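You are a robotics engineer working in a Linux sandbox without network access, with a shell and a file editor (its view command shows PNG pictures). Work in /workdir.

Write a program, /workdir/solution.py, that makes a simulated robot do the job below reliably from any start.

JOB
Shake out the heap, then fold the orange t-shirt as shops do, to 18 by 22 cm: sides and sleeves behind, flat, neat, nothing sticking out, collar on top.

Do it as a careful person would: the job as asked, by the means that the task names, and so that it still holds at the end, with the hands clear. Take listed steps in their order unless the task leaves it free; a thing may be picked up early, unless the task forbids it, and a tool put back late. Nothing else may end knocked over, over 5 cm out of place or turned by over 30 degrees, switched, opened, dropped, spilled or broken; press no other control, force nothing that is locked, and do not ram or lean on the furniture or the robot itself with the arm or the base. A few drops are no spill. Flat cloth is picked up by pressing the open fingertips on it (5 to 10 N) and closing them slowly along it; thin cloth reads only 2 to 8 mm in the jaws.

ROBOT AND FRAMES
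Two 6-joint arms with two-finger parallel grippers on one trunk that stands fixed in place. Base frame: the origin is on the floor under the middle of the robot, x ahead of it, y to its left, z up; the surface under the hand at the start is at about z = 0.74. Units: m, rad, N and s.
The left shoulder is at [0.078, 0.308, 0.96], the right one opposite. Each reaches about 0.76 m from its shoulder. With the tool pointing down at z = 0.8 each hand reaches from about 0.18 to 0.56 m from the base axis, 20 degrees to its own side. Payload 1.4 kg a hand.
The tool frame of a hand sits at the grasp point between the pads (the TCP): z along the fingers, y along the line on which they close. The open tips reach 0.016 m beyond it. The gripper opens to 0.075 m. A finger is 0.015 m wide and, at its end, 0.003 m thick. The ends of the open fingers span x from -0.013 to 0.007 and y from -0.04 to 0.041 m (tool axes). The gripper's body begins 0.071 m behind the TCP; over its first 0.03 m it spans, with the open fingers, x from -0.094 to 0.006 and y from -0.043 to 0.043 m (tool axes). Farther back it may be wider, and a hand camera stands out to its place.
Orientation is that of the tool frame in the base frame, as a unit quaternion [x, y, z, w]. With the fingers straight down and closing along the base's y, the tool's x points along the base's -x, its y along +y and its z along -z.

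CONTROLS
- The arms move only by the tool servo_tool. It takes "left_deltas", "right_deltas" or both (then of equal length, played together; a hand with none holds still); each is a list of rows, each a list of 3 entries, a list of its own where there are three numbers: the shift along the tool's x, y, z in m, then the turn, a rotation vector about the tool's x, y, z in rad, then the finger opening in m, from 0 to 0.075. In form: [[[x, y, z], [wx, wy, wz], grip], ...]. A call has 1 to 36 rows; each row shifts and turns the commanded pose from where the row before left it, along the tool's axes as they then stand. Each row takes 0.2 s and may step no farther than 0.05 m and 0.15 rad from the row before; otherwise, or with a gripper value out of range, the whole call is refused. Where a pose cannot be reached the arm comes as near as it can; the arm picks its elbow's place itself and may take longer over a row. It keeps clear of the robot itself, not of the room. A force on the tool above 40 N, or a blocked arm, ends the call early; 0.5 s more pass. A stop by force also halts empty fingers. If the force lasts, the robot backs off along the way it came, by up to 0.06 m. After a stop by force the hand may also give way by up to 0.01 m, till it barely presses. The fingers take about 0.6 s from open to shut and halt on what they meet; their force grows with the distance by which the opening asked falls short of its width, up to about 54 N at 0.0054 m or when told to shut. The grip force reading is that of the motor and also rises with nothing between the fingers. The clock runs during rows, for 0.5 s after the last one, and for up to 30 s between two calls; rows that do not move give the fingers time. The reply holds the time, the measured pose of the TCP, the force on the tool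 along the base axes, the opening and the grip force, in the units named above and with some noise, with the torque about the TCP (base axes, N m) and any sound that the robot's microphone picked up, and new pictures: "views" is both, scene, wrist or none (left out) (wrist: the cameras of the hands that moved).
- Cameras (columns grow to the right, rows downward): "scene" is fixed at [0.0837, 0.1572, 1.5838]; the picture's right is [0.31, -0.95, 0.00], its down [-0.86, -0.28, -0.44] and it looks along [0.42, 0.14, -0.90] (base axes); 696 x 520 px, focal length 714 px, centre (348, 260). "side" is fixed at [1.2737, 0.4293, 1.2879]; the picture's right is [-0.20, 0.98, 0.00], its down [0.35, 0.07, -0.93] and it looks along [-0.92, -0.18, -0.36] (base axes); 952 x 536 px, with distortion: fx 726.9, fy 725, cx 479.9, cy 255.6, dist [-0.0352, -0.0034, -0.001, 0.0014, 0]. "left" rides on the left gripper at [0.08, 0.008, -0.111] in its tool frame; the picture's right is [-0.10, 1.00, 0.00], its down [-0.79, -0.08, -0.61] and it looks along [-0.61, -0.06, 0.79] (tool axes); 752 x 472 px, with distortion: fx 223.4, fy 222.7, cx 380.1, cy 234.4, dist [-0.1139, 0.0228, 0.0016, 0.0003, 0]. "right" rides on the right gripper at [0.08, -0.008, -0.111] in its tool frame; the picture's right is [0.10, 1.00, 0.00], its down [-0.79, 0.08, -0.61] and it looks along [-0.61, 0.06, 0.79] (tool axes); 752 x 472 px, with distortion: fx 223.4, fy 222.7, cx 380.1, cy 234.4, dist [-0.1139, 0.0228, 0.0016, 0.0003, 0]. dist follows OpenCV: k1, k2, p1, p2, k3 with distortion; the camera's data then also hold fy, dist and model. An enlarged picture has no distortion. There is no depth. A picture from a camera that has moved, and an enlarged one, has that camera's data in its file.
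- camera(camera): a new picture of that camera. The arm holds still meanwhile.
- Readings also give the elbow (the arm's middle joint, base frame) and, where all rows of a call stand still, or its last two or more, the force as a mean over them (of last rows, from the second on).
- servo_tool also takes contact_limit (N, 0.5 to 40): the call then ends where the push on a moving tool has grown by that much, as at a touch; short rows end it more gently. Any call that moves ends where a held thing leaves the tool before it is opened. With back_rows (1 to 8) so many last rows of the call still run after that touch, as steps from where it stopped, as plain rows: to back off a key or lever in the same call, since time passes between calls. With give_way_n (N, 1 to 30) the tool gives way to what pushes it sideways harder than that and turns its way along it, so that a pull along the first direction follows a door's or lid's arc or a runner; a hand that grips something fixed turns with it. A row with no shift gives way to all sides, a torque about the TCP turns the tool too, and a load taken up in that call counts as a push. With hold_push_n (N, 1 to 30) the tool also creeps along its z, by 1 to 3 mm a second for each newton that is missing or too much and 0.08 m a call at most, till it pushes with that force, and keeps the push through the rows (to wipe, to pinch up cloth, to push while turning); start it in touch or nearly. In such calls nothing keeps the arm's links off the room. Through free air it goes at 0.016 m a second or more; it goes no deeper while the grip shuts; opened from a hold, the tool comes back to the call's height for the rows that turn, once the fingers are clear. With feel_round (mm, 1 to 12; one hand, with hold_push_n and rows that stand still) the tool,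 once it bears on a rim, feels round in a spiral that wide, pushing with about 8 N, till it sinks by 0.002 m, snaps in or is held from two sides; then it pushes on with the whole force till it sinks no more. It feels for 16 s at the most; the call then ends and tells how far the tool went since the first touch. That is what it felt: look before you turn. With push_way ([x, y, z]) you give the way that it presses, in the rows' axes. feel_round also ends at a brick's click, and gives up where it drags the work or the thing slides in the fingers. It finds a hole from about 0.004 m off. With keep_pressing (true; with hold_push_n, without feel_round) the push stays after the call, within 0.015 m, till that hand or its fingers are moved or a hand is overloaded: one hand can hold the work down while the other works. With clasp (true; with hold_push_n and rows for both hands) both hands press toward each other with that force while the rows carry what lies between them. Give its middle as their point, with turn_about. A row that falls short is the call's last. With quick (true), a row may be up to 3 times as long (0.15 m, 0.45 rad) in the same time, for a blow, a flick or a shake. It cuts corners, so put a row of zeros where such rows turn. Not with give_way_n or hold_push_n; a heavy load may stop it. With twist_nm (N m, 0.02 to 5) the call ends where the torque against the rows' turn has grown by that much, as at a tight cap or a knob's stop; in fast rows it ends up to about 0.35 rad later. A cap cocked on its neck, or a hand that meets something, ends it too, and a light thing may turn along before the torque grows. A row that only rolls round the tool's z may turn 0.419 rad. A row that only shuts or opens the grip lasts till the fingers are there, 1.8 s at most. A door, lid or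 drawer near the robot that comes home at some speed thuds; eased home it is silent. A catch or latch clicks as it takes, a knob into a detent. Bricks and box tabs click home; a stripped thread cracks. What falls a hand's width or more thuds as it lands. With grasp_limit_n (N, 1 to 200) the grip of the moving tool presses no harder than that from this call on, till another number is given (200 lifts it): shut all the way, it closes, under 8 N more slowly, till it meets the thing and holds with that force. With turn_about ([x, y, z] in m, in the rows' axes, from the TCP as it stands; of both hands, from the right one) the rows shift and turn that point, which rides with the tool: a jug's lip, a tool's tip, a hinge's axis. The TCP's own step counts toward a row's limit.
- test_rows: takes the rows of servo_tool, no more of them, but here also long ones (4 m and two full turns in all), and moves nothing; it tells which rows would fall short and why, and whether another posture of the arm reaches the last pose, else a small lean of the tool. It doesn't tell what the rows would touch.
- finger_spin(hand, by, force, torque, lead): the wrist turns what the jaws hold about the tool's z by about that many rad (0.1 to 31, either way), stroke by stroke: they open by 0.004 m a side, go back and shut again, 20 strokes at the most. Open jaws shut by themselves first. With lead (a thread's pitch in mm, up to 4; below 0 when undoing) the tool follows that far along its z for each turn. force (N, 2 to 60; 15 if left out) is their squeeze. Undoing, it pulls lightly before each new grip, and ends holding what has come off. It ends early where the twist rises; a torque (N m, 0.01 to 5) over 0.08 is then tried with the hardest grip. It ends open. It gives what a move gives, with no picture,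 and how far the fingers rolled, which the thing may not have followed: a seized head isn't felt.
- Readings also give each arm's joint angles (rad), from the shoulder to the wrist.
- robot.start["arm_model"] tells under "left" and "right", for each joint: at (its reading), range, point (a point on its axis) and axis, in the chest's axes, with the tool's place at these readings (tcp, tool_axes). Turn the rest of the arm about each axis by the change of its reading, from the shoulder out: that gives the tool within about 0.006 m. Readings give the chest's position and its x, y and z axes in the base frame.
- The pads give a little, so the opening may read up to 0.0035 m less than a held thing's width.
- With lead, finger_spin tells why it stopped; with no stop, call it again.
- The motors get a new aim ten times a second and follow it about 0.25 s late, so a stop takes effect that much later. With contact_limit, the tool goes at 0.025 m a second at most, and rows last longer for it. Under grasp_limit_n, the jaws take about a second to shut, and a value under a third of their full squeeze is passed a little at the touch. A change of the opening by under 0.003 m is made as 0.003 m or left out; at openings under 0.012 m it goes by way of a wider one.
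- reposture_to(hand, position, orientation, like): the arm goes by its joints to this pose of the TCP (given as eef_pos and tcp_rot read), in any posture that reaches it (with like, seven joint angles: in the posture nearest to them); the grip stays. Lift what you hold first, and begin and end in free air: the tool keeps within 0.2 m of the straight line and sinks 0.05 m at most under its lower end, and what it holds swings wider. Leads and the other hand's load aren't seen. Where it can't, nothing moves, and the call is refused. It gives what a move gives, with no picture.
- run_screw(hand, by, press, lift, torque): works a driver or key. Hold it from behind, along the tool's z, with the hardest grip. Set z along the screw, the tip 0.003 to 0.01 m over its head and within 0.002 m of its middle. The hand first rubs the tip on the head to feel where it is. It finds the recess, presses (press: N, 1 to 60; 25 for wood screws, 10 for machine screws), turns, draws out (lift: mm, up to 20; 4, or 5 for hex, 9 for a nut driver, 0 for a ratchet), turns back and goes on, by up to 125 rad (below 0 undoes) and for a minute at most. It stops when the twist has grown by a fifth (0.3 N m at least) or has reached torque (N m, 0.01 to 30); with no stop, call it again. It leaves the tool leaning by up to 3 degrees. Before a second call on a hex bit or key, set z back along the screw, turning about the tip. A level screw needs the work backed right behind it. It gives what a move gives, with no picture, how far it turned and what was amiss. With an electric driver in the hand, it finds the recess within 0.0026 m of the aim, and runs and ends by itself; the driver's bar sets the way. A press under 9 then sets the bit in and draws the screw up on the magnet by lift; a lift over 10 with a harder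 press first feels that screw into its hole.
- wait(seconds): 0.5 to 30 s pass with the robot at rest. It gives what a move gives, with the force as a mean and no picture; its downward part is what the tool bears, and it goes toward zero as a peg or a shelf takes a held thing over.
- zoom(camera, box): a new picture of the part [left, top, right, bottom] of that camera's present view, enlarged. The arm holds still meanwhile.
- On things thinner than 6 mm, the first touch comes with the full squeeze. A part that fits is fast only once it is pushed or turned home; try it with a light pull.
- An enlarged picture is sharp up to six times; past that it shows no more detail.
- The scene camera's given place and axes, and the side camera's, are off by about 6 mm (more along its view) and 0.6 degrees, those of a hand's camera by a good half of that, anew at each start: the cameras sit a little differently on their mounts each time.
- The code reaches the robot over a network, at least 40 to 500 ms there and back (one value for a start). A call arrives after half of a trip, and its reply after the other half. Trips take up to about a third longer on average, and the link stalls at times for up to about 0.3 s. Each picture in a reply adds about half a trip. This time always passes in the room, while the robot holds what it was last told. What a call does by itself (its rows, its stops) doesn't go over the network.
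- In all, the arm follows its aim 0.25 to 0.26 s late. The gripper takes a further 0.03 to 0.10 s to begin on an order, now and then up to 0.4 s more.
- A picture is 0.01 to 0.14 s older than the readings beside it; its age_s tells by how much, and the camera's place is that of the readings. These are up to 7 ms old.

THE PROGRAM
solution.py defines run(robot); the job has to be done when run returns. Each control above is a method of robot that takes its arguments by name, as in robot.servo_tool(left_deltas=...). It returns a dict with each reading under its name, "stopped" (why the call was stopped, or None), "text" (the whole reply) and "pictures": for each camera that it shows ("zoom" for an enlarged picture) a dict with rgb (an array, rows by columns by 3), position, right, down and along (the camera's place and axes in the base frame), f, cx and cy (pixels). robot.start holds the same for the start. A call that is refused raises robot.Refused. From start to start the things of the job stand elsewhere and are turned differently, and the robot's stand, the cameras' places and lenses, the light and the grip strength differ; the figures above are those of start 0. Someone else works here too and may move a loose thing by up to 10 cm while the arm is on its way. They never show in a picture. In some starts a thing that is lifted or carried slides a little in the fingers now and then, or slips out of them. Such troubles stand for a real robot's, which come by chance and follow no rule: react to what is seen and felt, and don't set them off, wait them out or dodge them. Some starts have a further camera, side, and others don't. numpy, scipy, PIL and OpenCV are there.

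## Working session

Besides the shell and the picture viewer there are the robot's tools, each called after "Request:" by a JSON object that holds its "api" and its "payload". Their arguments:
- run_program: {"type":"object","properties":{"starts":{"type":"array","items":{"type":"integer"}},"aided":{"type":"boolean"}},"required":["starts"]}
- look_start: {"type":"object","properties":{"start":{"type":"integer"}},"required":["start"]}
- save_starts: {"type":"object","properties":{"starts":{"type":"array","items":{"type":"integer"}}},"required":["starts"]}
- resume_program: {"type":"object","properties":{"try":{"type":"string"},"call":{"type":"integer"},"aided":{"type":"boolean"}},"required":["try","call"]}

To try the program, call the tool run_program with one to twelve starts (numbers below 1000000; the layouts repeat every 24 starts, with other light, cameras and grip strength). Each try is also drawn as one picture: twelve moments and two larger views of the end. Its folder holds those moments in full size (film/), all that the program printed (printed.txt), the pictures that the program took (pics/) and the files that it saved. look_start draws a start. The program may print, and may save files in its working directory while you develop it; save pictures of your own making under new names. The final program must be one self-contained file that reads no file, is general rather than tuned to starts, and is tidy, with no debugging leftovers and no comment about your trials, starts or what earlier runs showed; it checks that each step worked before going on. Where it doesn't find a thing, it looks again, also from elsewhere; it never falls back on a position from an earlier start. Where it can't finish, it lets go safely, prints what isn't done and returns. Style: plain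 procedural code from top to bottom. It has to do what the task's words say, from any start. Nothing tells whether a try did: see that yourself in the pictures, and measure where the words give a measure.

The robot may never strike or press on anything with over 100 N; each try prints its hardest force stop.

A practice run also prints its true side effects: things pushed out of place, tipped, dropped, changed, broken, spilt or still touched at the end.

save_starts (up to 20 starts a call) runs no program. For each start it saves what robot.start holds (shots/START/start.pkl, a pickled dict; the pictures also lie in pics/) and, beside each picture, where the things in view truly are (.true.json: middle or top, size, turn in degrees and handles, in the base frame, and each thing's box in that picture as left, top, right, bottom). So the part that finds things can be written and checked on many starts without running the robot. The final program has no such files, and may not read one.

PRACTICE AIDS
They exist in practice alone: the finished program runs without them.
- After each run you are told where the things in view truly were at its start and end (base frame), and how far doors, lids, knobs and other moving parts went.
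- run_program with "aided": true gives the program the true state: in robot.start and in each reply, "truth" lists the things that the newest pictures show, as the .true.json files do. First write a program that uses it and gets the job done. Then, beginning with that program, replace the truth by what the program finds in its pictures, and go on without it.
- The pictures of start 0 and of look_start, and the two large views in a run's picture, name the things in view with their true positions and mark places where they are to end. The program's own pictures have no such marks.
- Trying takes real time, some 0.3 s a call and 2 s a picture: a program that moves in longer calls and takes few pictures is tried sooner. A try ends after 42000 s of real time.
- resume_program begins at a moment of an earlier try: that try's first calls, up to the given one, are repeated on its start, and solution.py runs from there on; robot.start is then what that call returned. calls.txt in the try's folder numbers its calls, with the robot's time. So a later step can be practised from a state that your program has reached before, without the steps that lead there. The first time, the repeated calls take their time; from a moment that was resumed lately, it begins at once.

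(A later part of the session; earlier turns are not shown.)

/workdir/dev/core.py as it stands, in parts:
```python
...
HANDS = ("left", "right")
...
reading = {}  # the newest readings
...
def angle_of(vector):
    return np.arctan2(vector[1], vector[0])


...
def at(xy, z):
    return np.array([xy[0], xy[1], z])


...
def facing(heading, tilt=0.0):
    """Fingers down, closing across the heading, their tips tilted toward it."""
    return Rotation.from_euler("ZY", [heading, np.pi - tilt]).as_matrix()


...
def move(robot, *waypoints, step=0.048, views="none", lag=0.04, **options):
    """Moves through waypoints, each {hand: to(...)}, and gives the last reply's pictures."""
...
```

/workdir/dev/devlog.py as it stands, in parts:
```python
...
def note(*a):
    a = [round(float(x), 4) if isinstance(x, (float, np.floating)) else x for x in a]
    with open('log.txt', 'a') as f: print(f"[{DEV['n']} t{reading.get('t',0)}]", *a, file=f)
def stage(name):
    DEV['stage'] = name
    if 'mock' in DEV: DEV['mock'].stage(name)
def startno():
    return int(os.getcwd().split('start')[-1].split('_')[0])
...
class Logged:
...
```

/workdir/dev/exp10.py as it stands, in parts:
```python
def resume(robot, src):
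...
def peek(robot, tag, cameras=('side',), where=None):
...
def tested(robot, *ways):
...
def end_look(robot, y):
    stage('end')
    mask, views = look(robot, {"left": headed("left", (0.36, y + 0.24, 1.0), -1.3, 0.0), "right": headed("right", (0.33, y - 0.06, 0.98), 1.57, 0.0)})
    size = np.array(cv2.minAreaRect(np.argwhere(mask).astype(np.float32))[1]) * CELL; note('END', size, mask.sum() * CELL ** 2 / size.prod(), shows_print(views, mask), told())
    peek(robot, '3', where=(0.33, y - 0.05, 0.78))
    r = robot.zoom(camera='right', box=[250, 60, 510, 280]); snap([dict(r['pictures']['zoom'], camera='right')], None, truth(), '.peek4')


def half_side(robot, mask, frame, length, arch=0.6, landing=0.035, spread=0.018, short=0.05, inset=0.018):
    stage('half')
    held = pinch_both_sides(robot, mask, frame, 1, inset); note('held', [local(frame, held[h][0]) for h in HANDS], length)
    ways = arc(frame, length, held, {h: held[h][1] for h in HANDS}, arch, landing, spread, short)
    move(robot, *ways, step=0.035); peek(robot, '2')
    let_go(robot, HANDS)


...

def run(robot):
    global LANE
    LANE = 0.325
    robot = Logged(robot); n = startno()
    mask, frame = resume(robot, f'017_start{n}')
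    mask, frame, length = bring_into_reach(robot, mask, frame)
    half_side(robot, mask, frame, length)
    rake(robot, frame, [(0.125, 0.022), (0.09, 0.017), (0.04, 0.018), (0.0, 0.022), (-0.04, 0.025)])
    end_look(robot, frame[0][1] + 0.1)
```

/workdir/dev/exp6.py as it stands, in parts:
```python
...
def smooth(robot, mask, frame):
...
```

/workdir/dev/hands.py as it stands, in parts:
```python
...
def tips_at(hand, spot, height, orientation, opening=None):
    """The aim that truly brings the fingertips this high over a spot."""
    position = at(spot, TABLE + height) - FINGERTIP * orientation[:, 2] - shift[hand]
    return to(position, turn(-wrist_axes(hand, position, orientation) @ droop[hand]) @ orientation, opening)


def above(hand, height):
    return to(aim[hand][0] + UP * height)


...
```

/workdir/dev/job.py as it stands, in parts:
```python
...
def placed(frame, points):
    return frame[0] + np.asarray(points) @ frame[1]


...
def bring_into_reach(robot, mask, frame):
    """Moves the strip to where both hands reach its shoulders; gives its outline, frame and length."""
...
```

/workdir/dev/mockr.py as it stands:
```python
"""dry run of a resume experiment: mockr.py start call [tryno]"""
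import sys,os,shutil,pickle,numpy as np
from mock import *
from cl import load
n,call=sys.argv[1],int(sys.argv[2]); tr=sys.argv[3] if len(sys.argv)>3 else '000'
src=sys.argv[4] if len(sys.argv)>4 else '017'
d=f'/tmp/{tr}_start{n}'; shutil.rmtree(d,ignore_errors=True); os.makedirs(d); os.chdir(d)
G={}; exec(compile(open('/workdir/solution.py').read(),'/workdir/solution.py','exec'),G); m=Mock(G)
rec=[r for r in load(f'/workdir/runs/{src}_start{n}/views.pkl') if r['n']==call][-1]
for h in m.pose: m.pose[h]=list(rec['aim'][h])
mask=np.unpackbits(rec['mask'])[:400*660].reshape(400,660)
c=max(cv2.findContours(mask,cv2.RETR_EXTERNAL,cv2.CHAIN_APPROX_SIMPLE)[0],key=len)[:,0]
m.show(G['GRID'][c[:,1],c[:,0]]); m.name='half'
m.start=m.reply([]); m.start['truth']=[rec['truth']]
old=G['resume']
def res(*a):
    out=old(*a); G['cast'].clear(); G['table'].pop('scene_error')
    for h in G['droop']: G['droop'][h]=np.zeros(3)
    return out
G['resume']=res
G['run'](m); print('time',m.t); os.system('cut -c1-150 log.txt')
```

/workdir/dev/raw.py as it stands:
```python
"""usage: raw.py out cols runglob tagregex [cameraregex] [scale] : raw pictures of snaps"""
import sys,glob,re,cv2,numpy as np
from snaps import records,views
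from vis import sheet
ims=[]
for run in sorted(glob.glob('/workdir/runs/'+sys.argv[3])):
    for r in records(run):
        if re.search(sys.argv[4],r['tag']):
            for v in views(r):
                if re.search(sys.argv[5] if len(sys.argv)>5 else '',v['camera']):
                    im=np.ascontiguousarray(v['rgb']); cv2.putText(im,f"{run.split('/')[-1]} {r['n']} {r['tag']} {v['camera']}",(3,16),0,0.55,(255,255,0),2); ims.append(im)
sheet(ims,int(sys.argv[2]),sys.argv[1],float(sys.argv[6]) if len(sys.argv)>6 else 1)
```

Request:
{"api": "resume_program", "payload": {"try": "017_start96", "call": 65, "aided": true}}

```text
start 96: the program ran to its end; ended at 177 s after 20 calls; force stops 0; side effects: none; picture: runs/022_start96/film.png
truly, at the start (base frame, m): orange t-shirt middle [0.417, 0.351, 0.772], its own corners (two of the hem, then the upper outer ends) [[0.496, 0.355, 0.741], [0.424, 0.346, 0.741], [0.368, 0.449, 0.741], [0.472, 0.274, 0.741]], the middle of its top edge [0.333, 0.373, 0.745], 20% lying open; red mailer left inner wall middle [0.34, -0.158, 0.741], turned to 0.0 degrees (shut 90.0, open 0.0); red mailer left wall top middle [0.34, -0.193, 0.741], turned to 0.0 degrees (shut 90.0, open 0.0); red mailer left outer wall middle [0.34, -0.229, 0.741], turned to -0.0 degrees (shut 90.0, open 0.0); red mailer left front ear middle [0.255, -0.241, 0.741], turned to -0.0 degrees (shut 90.0, open 0.0); red mailer left back ear middle [0.425, -0.241, 0.741], turned to 0.0 degrees (shut 90.0, open 0.0); red mailer left lid wing middle [0.511, -0.249, 0.741], turned to 0.0 degrees (shut 90.0, open 0.0); enamel basin middle [0.654, 0.015, 0.78], turned -88.0 degrees
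truly, at the end (base frame, m): orange t-shirt middle [0.338, -0.175, 0.759], its own corners (two of the hem, then the upper outer ends) [[0.38, -0.263, 0.745], [0.309, -0.247, 0.763], [0.407, -0.227, 0.769], [0.318, -0.21, 0.751]], the middle of its top edge [0.338, -0.173, 0.775], 23% lying open; red mailer left inner wall middle [0.339, -0.184, 0.742], turned to -0.0 degrees (shut 90.0, open 0.0); red mailer left wall top middle [0.34, -0.219, 0.742], turned to 0.0 degrees (shut 90.0, open 0.0); red mailer left outer wall middle [0.34, -0.255, 0.742], turned to -0.0 degrees (shut 90.0, open 0.0); red mailer left front ear middle [0.256, -0.269, 0.742], turned to 0.0 degrees (shut 90.0, open 0.0); red mailer left back ear middle [0.426, -0.265, 0.742], turned to 0.0 degrees (shut 90.0, open 0.0); red mailer left lid wing middle [0.512, -0.27, 0.742], turned to 0.0 degrees (shut 90.0, open 0.0); red mailer middle [0.344, -0.376, 0.742], turned -88.0 degrees; red mailer front wall middle [0.258, -0.378, 0.742], turned to -0.0 degrees (shut 90.0, open 0.0); red mailer back wall middle [0.43, -0.373, 0.742], turned to -0.0 degrees (shut 90.0, open 0.0); enamel basin middle [0.654, 0.015, 0.78], turned -88.0 degrees; red mailer lid middle [0.515, -0.371, 0.742], turned to 0.0 degrees (shut 90.0, open 0.0)
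truly, parts that move: red mailer left inner wall turns from 90 (shut) to 0 (open) degrees: 0 at the start, 0 to 0 on the way, -0 at the end; red mailer left wall top turns from 90 (shut) to 0 (open) degrees: 0 at the start, 0 to 0 on the way, 0 at the end; red mailer left outer wall turns from 90 (shut) to 0 (open) degrees: -0 at the start, -0 to -0 on the way, -0 at the end; red mailer left front ear turns from 90 (shut) to 0 (open) degrees: -0 at the start, -0 to -0 on the way, 0 at the end; red mailer left back ear turns from 90 (shut) to 0 (open) degrees: 0 at the start, 0 to 0 on the way, 0 at the end; red mailer left lid wing turns from 90 (shut) to 0 (open) degrees: 0 at the start, 0 to 0 on the way, 0 at the end; red mailer front wall turns from 90 (shut) to 0 (open) degrees: 0 at the start, 0 to 0 on the way, -0 at the end; red mailer back wall turns from 90 (shut) to 0 (open) degrees: -0 at the start, -0 to -0 on the way, -0 at the end
```

```bash
cd /workdir/dev; cut -c1-250 ../runs/022_start96/log.txt | tail -n +10; python raw.py a.png 3 '022_*' 'peek' '' 0.7
```

```text
[5 t155.8] strip [ 0.334 -0.122] 91 0.407
[6 t158.6]   pinch left [0.412 0.254] moved [-0.341 -0.005] agreed 42.0 shift [3.908 0.347 1.099]
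[6 t158.6]   pinch right [0.242 0.267] moved [5.862 0.084] agreed 17.0 shift [-1.879 -1.489 -3.733]
[7 t161.8]   closed left bite 0.028 0.009 head -89 tilt 0.52 off 0 lag [-1.475 -2.01  18.387] 15.3 w 0.004 53.6
[7 t161.8]   closed right bite 0.028 0.009 head 91 tilt 0.52 off 0 lag [ 7.159 17.643 28.34 ] 5.0 w 0.0031 42.2
[7 t161.8] held [array([0.056, 0.375]), array([-0.052,  0.391])] 0.407
[9 t165.8]   peek 2 [ 0.399 -0.031  0.791] [ 0.269 -0.058  0.797] 0.0037 0.0031 open 0.24 top 0.801 [ 0.375 -0.117  0.748  0.313 -0.103  0.758  0.403 -0.068  0.769  0.318 -0.062  0.748  0.336 -0.023  0.774]
[13 t170.3]   peek 3 [0.329 0.011 0.778] [ 0.3   -0.329  0.918] 0.0704 0.04 open 0.24 top 0.803 [ 0.375 -0.117  0.747  0.31  -0.102  0.758  0.407 -0.069  0.77   0.318 -0.062  0.748  0.336 -0.022  0.77 ]
[15 t172.1]   peek 4 [ 0.331 -0.07   0.773] [ 0.301 -0.33   0.918] 0.0701 0.04 open 0.23 top 0.803 [ 0.38  -0.188  0.747  0.313 -0.174  0.764  0.41  -0.147  0.772  0.321 -0.136  0.751  0.339 -0.097  0.772]
[17 t173.6]   peek 5 [ 0.331 -0.15   0.778] [ 0.301 -0.33   0.918] 0.0704 0.04 open 0.23 top 0.804 [ 0.38  -0.263  0.745  0.309 -0.248  0.763  0.407 -0.227  0.771  0.318 -0.21   0.751  0.338 -0.174  0.775]
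[18 t176.2] end look [0, 64, 109] area 0.029 open 0.23 top 0.804 [ 0.38  -0.263  0.745  0.309 -0.247  0.763  0.407 -0.227  0.769  0.318 -0.21   0.751  0.338 -0.173  0.775]
[18 t176.2]   print [np.int64(0), np.int64(286), np.int64(0)]
[18 t176.2] END [0.172 0.202] 0.8342 True open 0.23 top 0.804 [ 0.38  -0.263  0.745  0.309 -0.247  0.763  0.407 -0.227  0.769  0.318 -0.21   0.751  0.338 -0.173  0.775]
[19 t176.2]   peek 3 [0.363 0.219 0.998] [ 0.329 -0.082  0.98 ] 0.0 0.0 open 0.23 top 0.804 [ 0.38  -0.263  0.745  0.309 -0.247  0.763  0.407 -0.227  0.769  0.318 -0.21   0.751  0.338 -0.173  0.775]
```

View /workdir/view/a.png

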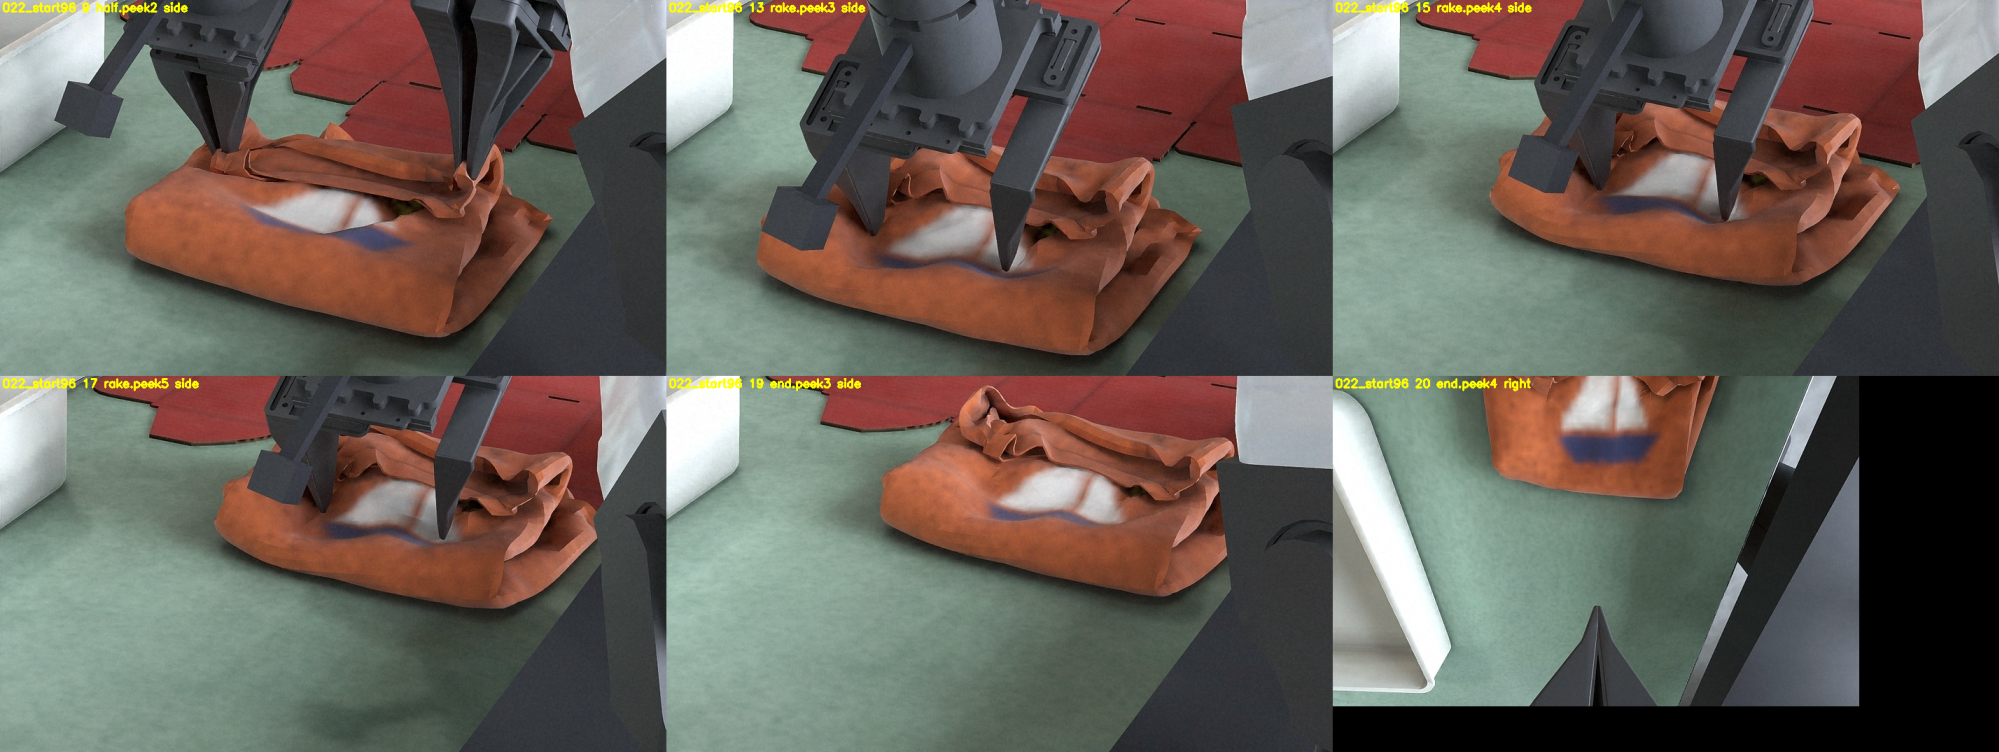

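```bash
cd /workdir/dev; python - <<'E'
s=open('exp10.py').read()
i=s.index('def run(robot)')
s=s[:i]+'''def smooth(robot, frame, pin, path, opening=0.07):
    stage('rake')
    turned = angle_of(frame[1][0]); rad = np.radians
    where = at(placed(frame, (0, 0.04)), 0.785)
    for lh, lt, rt in ((-90, 0.55, 0.4), (-90, 0.62, 0.55), (-45, 0.62, 0.55), (-90, 0.68, 0.68), (-45, 0.68, 0.68), (-30, 0.6, 0.68)):
        stances = {'left': facing(turned + rad(lh), lt), 'right': facing(turned + rad(90), rt)}
        spots = {'left': placed(frame, (0, pin)), 'right': placed(frame, (0, path[0][0]))}
        ways = [{'left': tips_at('left', placed(frame, (0.06, pin)), 0.09, stances['left'], 0.06), 'right': above('right', 0.0)}]
        ways += [{h: tips_at(h, spots[h], z, stances[h], o) for h, z, o in zip(HANDS, zs, (0.06, opening))} for zs in ((0.08, 0.08), (0.02, 0.05), (-0.008, path[0][1]))]
        text = tested(robot, *ways); note('pin', lh, lt, rt, text[:300].replace('\\n', ' | '))
        if 'every row' in text: break
    move(robot, *ways, step=0.035); note('force', reading['left_ft_force'], reading['right_ft_force']); peek(robot, '3', where=where)
    ways = [{'right': tips_at('right', placed(frame, (0, v)), z, stances['right'], opening)} for v, z in path]
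    move(robot, *ways[1:3], step=0.02); note('force', reading['left_ft_force'], reading['right_ft_force']); peek(robot, '4', where=where)
    move(robot, *ways[3:], step=0.02); peek(robot, '5', where=where)
    move(robot, {h: above(h, 0.06) for h in HANDS})


def run(robot):
    global LANE
    LANE = 0.325
    robot = Logged(robot); n = startno()
    mask, frame = resume(robot, f'017_start{n}')
    mask, frame, length = bring_into_reach(robot, mask, frame)
    half_side(robot, mask, frame, length, short=0.04)
    smooth(robot, frame, 0.185, [(0.115, 0.018), (0.09, 0.016), (0.04, 0.016), (0.0, 0.016), (-0.04, 0.02)])
    end_look(robot, frame[0][1] + 0.1)
'''
open('exp10.py','w').write(s)
E
cat core.py hands.py job.py devlog.py exp10.py > ../solution.py; python mockr.py 96 70 | cut -c1-150 | tail -22
```

```text
[0 t0] resumed 70 drag.look
[0 t0]   profile [-0.01   0.408] [-0.087 -0.087 -0.089 -0.089 -0.089 -0.088 -0.085  0.083  0.089  0.093  0.091  0.089  0.087  0.087]
[0 t0] strip [ 0.325 -0.122] 90 0.406
[1 t2.5]   pinch left [0.41  0.252] moved [2. 0.] agreed 0.0 shift [0. 0. 0.]
[1 t2.5]   pinch right [0.24  0.268] moved [-2.  0.] agreed 0.0 shift [0. 0. 0.]
[2 t4.6]   closed left bite 0.028 0.009 head -90 tilt 0.52 off 0 lag [0. 0. 0.] 0 w 0.004 50.0
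[2 t4.6]   closed right bite 0.028 0.009 head 90 tilt 0.52 off 0 lag [0. 0. 0.] 0 w 0.004 50.0
[2 t4.6] held [array([0.059, 0.374]), array([-0.059,  0.39 ])] 0.406
[4 t8.7]   peek 2 [ 0.402 -0.042  0.789] [ 0.248 -0.074  0.789] 0.004 0.004 open 0.9 top 0.75 [0. 0. 0. 0. 0. 0. 0. 0. 0. 0. 0. 0. 0. 0. 0.]
[6 t10.0] pin -90 0.55 0.4 every row is in reach
[7 t12.7] force [0, 0, 0] [0, 0, 0]
[8 t12.7]   peek 3 [0.325 0.071 0.746] [ 0.325 -0.013  0.773] 0.06 0.07 open 0.9 top 0.75 [0. 0. 0. 0. 0. 0. 0. 0. 0. 0. 0. 0. 0. 0. 0.]
[9 t14.4] force [0, 0, 0] [0, 0, 0]
[10 t14.4]   peek 4 [0.325 0.071 0.746] [ 0.325 -0.088  0.771] 0.06 0.07 open 0.9 top 0.75 [0. 0. 0. 0. 0. 0. 0. 0. 0. 0. 0. 0. 0. 0. 0.]
[12 t15.9]   peek 5 [0.325 0.071 0.746] [ 0.325 -0.168  0.775] 0.06 0.07 open 0.9 top 0.75 [0. 0. 0. 0. 0. 0. 0. 0. 0. 0. 0. 0. 0. 0. 0.]
[14 t18.7] end look [0, 0, 0] area 0.0714 open 0.9 top 0.75 [0. 0. 0. 0. 0. 0. 0. 0. 0. 0. 0. 0. 0. 0. 0.]
[14 t18.7]   print [np.int64(0), np.int64(0), np.int64(0)]
[14 t18.7] END [0.426 0.182] 0.9208 False open 0.9 top 0.75 [0. 0. 0. 0. 0. 0. 0. 0. 0. 0. 0. 0. 0. 0. 0.]
[15 t18.7]   peek 3 [0.36  0.218 1.   ] [ 0.33  -0.082  0.98 ] 0.004 0.004 open 0.9 top 0.75 [0. 0. 0. 0. 0. 0. 0. 0. 0. 0. 0. 0. 0. 0. 0.]
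time 18.7
```

Request:
{"api": "resume_program", "payload": {"try": "017_start96", "call": 65, "aided": true}}

```text
start 96: the program ran to its end; ended at 177 s after 21 calls; force stops 0; side effects: none; picture: runs/023_start96/film.png
truly, at the start (base frame, m): orange t-shirt middle [0.417, 0.351, 0.772], its own corners (two of the hem, then the upper outer ends) [[0.496, 0.355, 0.741], [0.424, 0.346, 0.741], [0.368, 0.449, 0.741], [0.472, 0.274, 0.741]], the middle of its top edge [0.333, 0.373, 0.745], 20% lying open; red mailer left inner wall middle [0.34, -0.158, 0.741], turned to 0.0 degrees (shut 90.0, open 0.0); red mailer left wall top middle [0.34, -0.193, 0.741], turned to 0.0 degrees (shut 90.0, open 0.0); red mailer left outer wall middle [0.34, -0.229, 0.741], turned to -0.0 degrees (shut 90.0, open 0.0); red mailer left front ear middle [0.255, -0.241, 0.741], turned to -0.0 degrees (shut 90.0, open 0.0); red mailer left back ear middle [0.425, -0.241, 0.741], turned to 0.0 degrees (shut 90.0, open 0.0); red mailer left lid wing middle [0.511, -0.249, 0.741], turned to 0.0 degrees (shut 90.0, open 0.0); enamel basin middle [0.654, 0.015, 0.78], turned -88.0 degrees
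truly, at the end (base frame, m): orange t-shirt middle [0.344, -0.069, 0.754], its own corners (two of the hem, then the upper outer ends) [[0.393, -0.144, 0.743], [0.313, -0.122, 0.754], [0.417, -0.12, 0.752], [0.316, -0.105, 0.752]], the middle of its top edge [0.351, -0.181, 0.745], 29% lying open; red mailer left inner wall middle [0.34, -0.158, 0.741], turned to 0.0 degrees (shut 90.0, open 0.0); red mailer left wall top middle [0.34, -0.193, 0.741], turned to 0.0 degrees (shut 90.0, open 0.0); red mailer left outer wall middle [0.34, -0.229, 0.741], turned to -0.0 degrees (shut 90.0, open 0.0); red mailer left front ear middle [0.255, -0.241, 0.741], turned to -0.0 degrees (shut 90.0, open 0.0); red mailer left back ear middle [0.425, -0.241, 0.741], turned to 0.0 degrees (shut 90.0, open 0.0); red mailer left lid wing middle [0.511, -0.249, 0.741], turned to 0.0 degrees (shut 90.0, open 0.0); red mailer middle [0.34, -0.35, 0.741], turned -90.0 degrees; red mailer front wall middle [0.254, -0.35, 0.741], turned to -0.0 degrees (shut 90.0, open 0.0); red mailer back wall middle [0.427, -0.35, 0.741], turned to -0.0 degrees (shut 90.0, open 0.0); red mailer lid middle [0.511, -0.35, 0.741], turned to 0.0 degrees (shut 90.0, open 0.0); enamel basin middle [0.654, 0.015, 0.78], turned -88.0 degrees; red mailer tuck flap middle [0.593, -0.35, 0.741], turned to 0.0 degrees (shut 90.0, open 0.0)
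truly, parts that move: red mailer left inner wall turns from 90 (shut) to 0 (open) degrees: 0 at the start, 0 to 0 on the way, 0 at the end; red mailer left wall top turns from 90 (shut) to 0 (open) degrees: 0 at the start, 0 to 0 on the way, 0 at the end; red mailer left outer wall turns from 90 (shut) to 0 (open) degrees: -0 at the start, -0 to -0 on the way, -0 at the end; red mailer left front ear turns from 90 (shut) to 0 (open) degrees: -0 at the start, -0 to -0 on the way, -0 at the end; red mailer left back ear turns from 90 (shut) to 0 (open) degrees: 0 at the start, 0 to 0 on the way, 0 at the end; red mailer left lid wing turns from 90 (shut) to 0 (open) degrees: 0 at the start, 0 to 0 on the way, 0 at the end; red mailer front wall turns from 90 (shut) to 0 (open) degrees: 0 at the start, 0 to 0 on the way, -0 at the end; red mailer back wall turns from 90 (shut) to 0 (open) degrees: -0 at the start, -0 to -0 on the way, -0 at the end
```

```bash
cd /workdir/dev; cut -c1-250 ../runs/023_start96/log.txt | tail -n +15; python raw.py a.png 3 '023_*' 'peek' '' 0.7
```

```text
[7 t161.7] held [array([0.056, 0.377]), array([-0.054,  0.392])] 0.4081
[9 t165.9]   peek 2 [ 0.396 -0.043  0.791] [ 0.264 -0.069  0.797] 0.0034 0.0031 open 0.23 top 0.8 [ 0.385 -0.12   0.75   0.303 -0.104  0.758  0.404 -0.08   0.77   0.311 -0.084  0.75   0.332 -0.033  0.775]
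[11 t167.5] pin -90 0.55 0.4 every row is in reach
[12 t170.7] force [-2.5, 8.0, 18.7] [-4.0, -5.1, 4.1]
[13 t170.7]   peek 3 [0.333 0.075 0.76 ] [ 0.321 -0.023  0.781] 0.0605 0.0698 open 0.23 top 0.802 [ 0.386 -0.12   0.746  0.304 -0.104  0.758  0.408 -0.08   0.77   0.311 -0.084  0.75   0.335 -0.032  0.772]
[14 t172.4] force [-3.3, 6.6, 16.7] [0.7, 1.2, -0.1]
[15 t172.4]   peek 4 [0.333 0.075 0.76 ] [ 0.331 -0.084  0.775] 0.0605 0.0698 open 0.23 top 0.8 [ 0.391 -0.142  0.745  0.312 -0.122  0.756  0.415 -0.114  0.758  0.316 -0.101  0.75   0.346 -0.084  0.77 ]
[17 t174.0]   peek 5 [0.333 0.075 0.76 ] [ 0.331 -0.167  0.776] 0.0605 0.0698 open 0.29 top 0.781 [ 0.393 -0.144  0.744  0.313 -0.122  0.754  0.417 -0.12   0.751  0.316 -0.105  0.752  0.351 -0.181  0.745]
[19 t176.8] end look [0, 69, 99] area 0.0438 open 0.29 top 0.781 [ 0.393 -0.144  0.743  0.313 -0.122  0.754  0.417 -0.12   0.752  0.316 -0.105  0.752  0.351 -0.181  0.745]
[19 t176.8]   print [np.int64(275), np.int64(644), np.int64(0)]
[19 t176.8] END [0.253 0.206] 0.8405 True open 0.29 top 0.781 [ 0.393 -0.144  0.743  0.313 -0.122  0.754  0.417 -0.12   0.752  0.316 -0.105  0.752  0.351 -0.181  0.745]
[20 t176.8]   peek 3 [0.358 0.218 0.999] [ 0.329 -0.087  0.979] 0.013 0.0298 open 0.29 top 0.781 [ 0.393 -0.144  0.743  0.313 -0.122  0.754  0.417 -0.12   0.752  0.316 -0.105  0.752  0.351 -0.181  0.745]
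```

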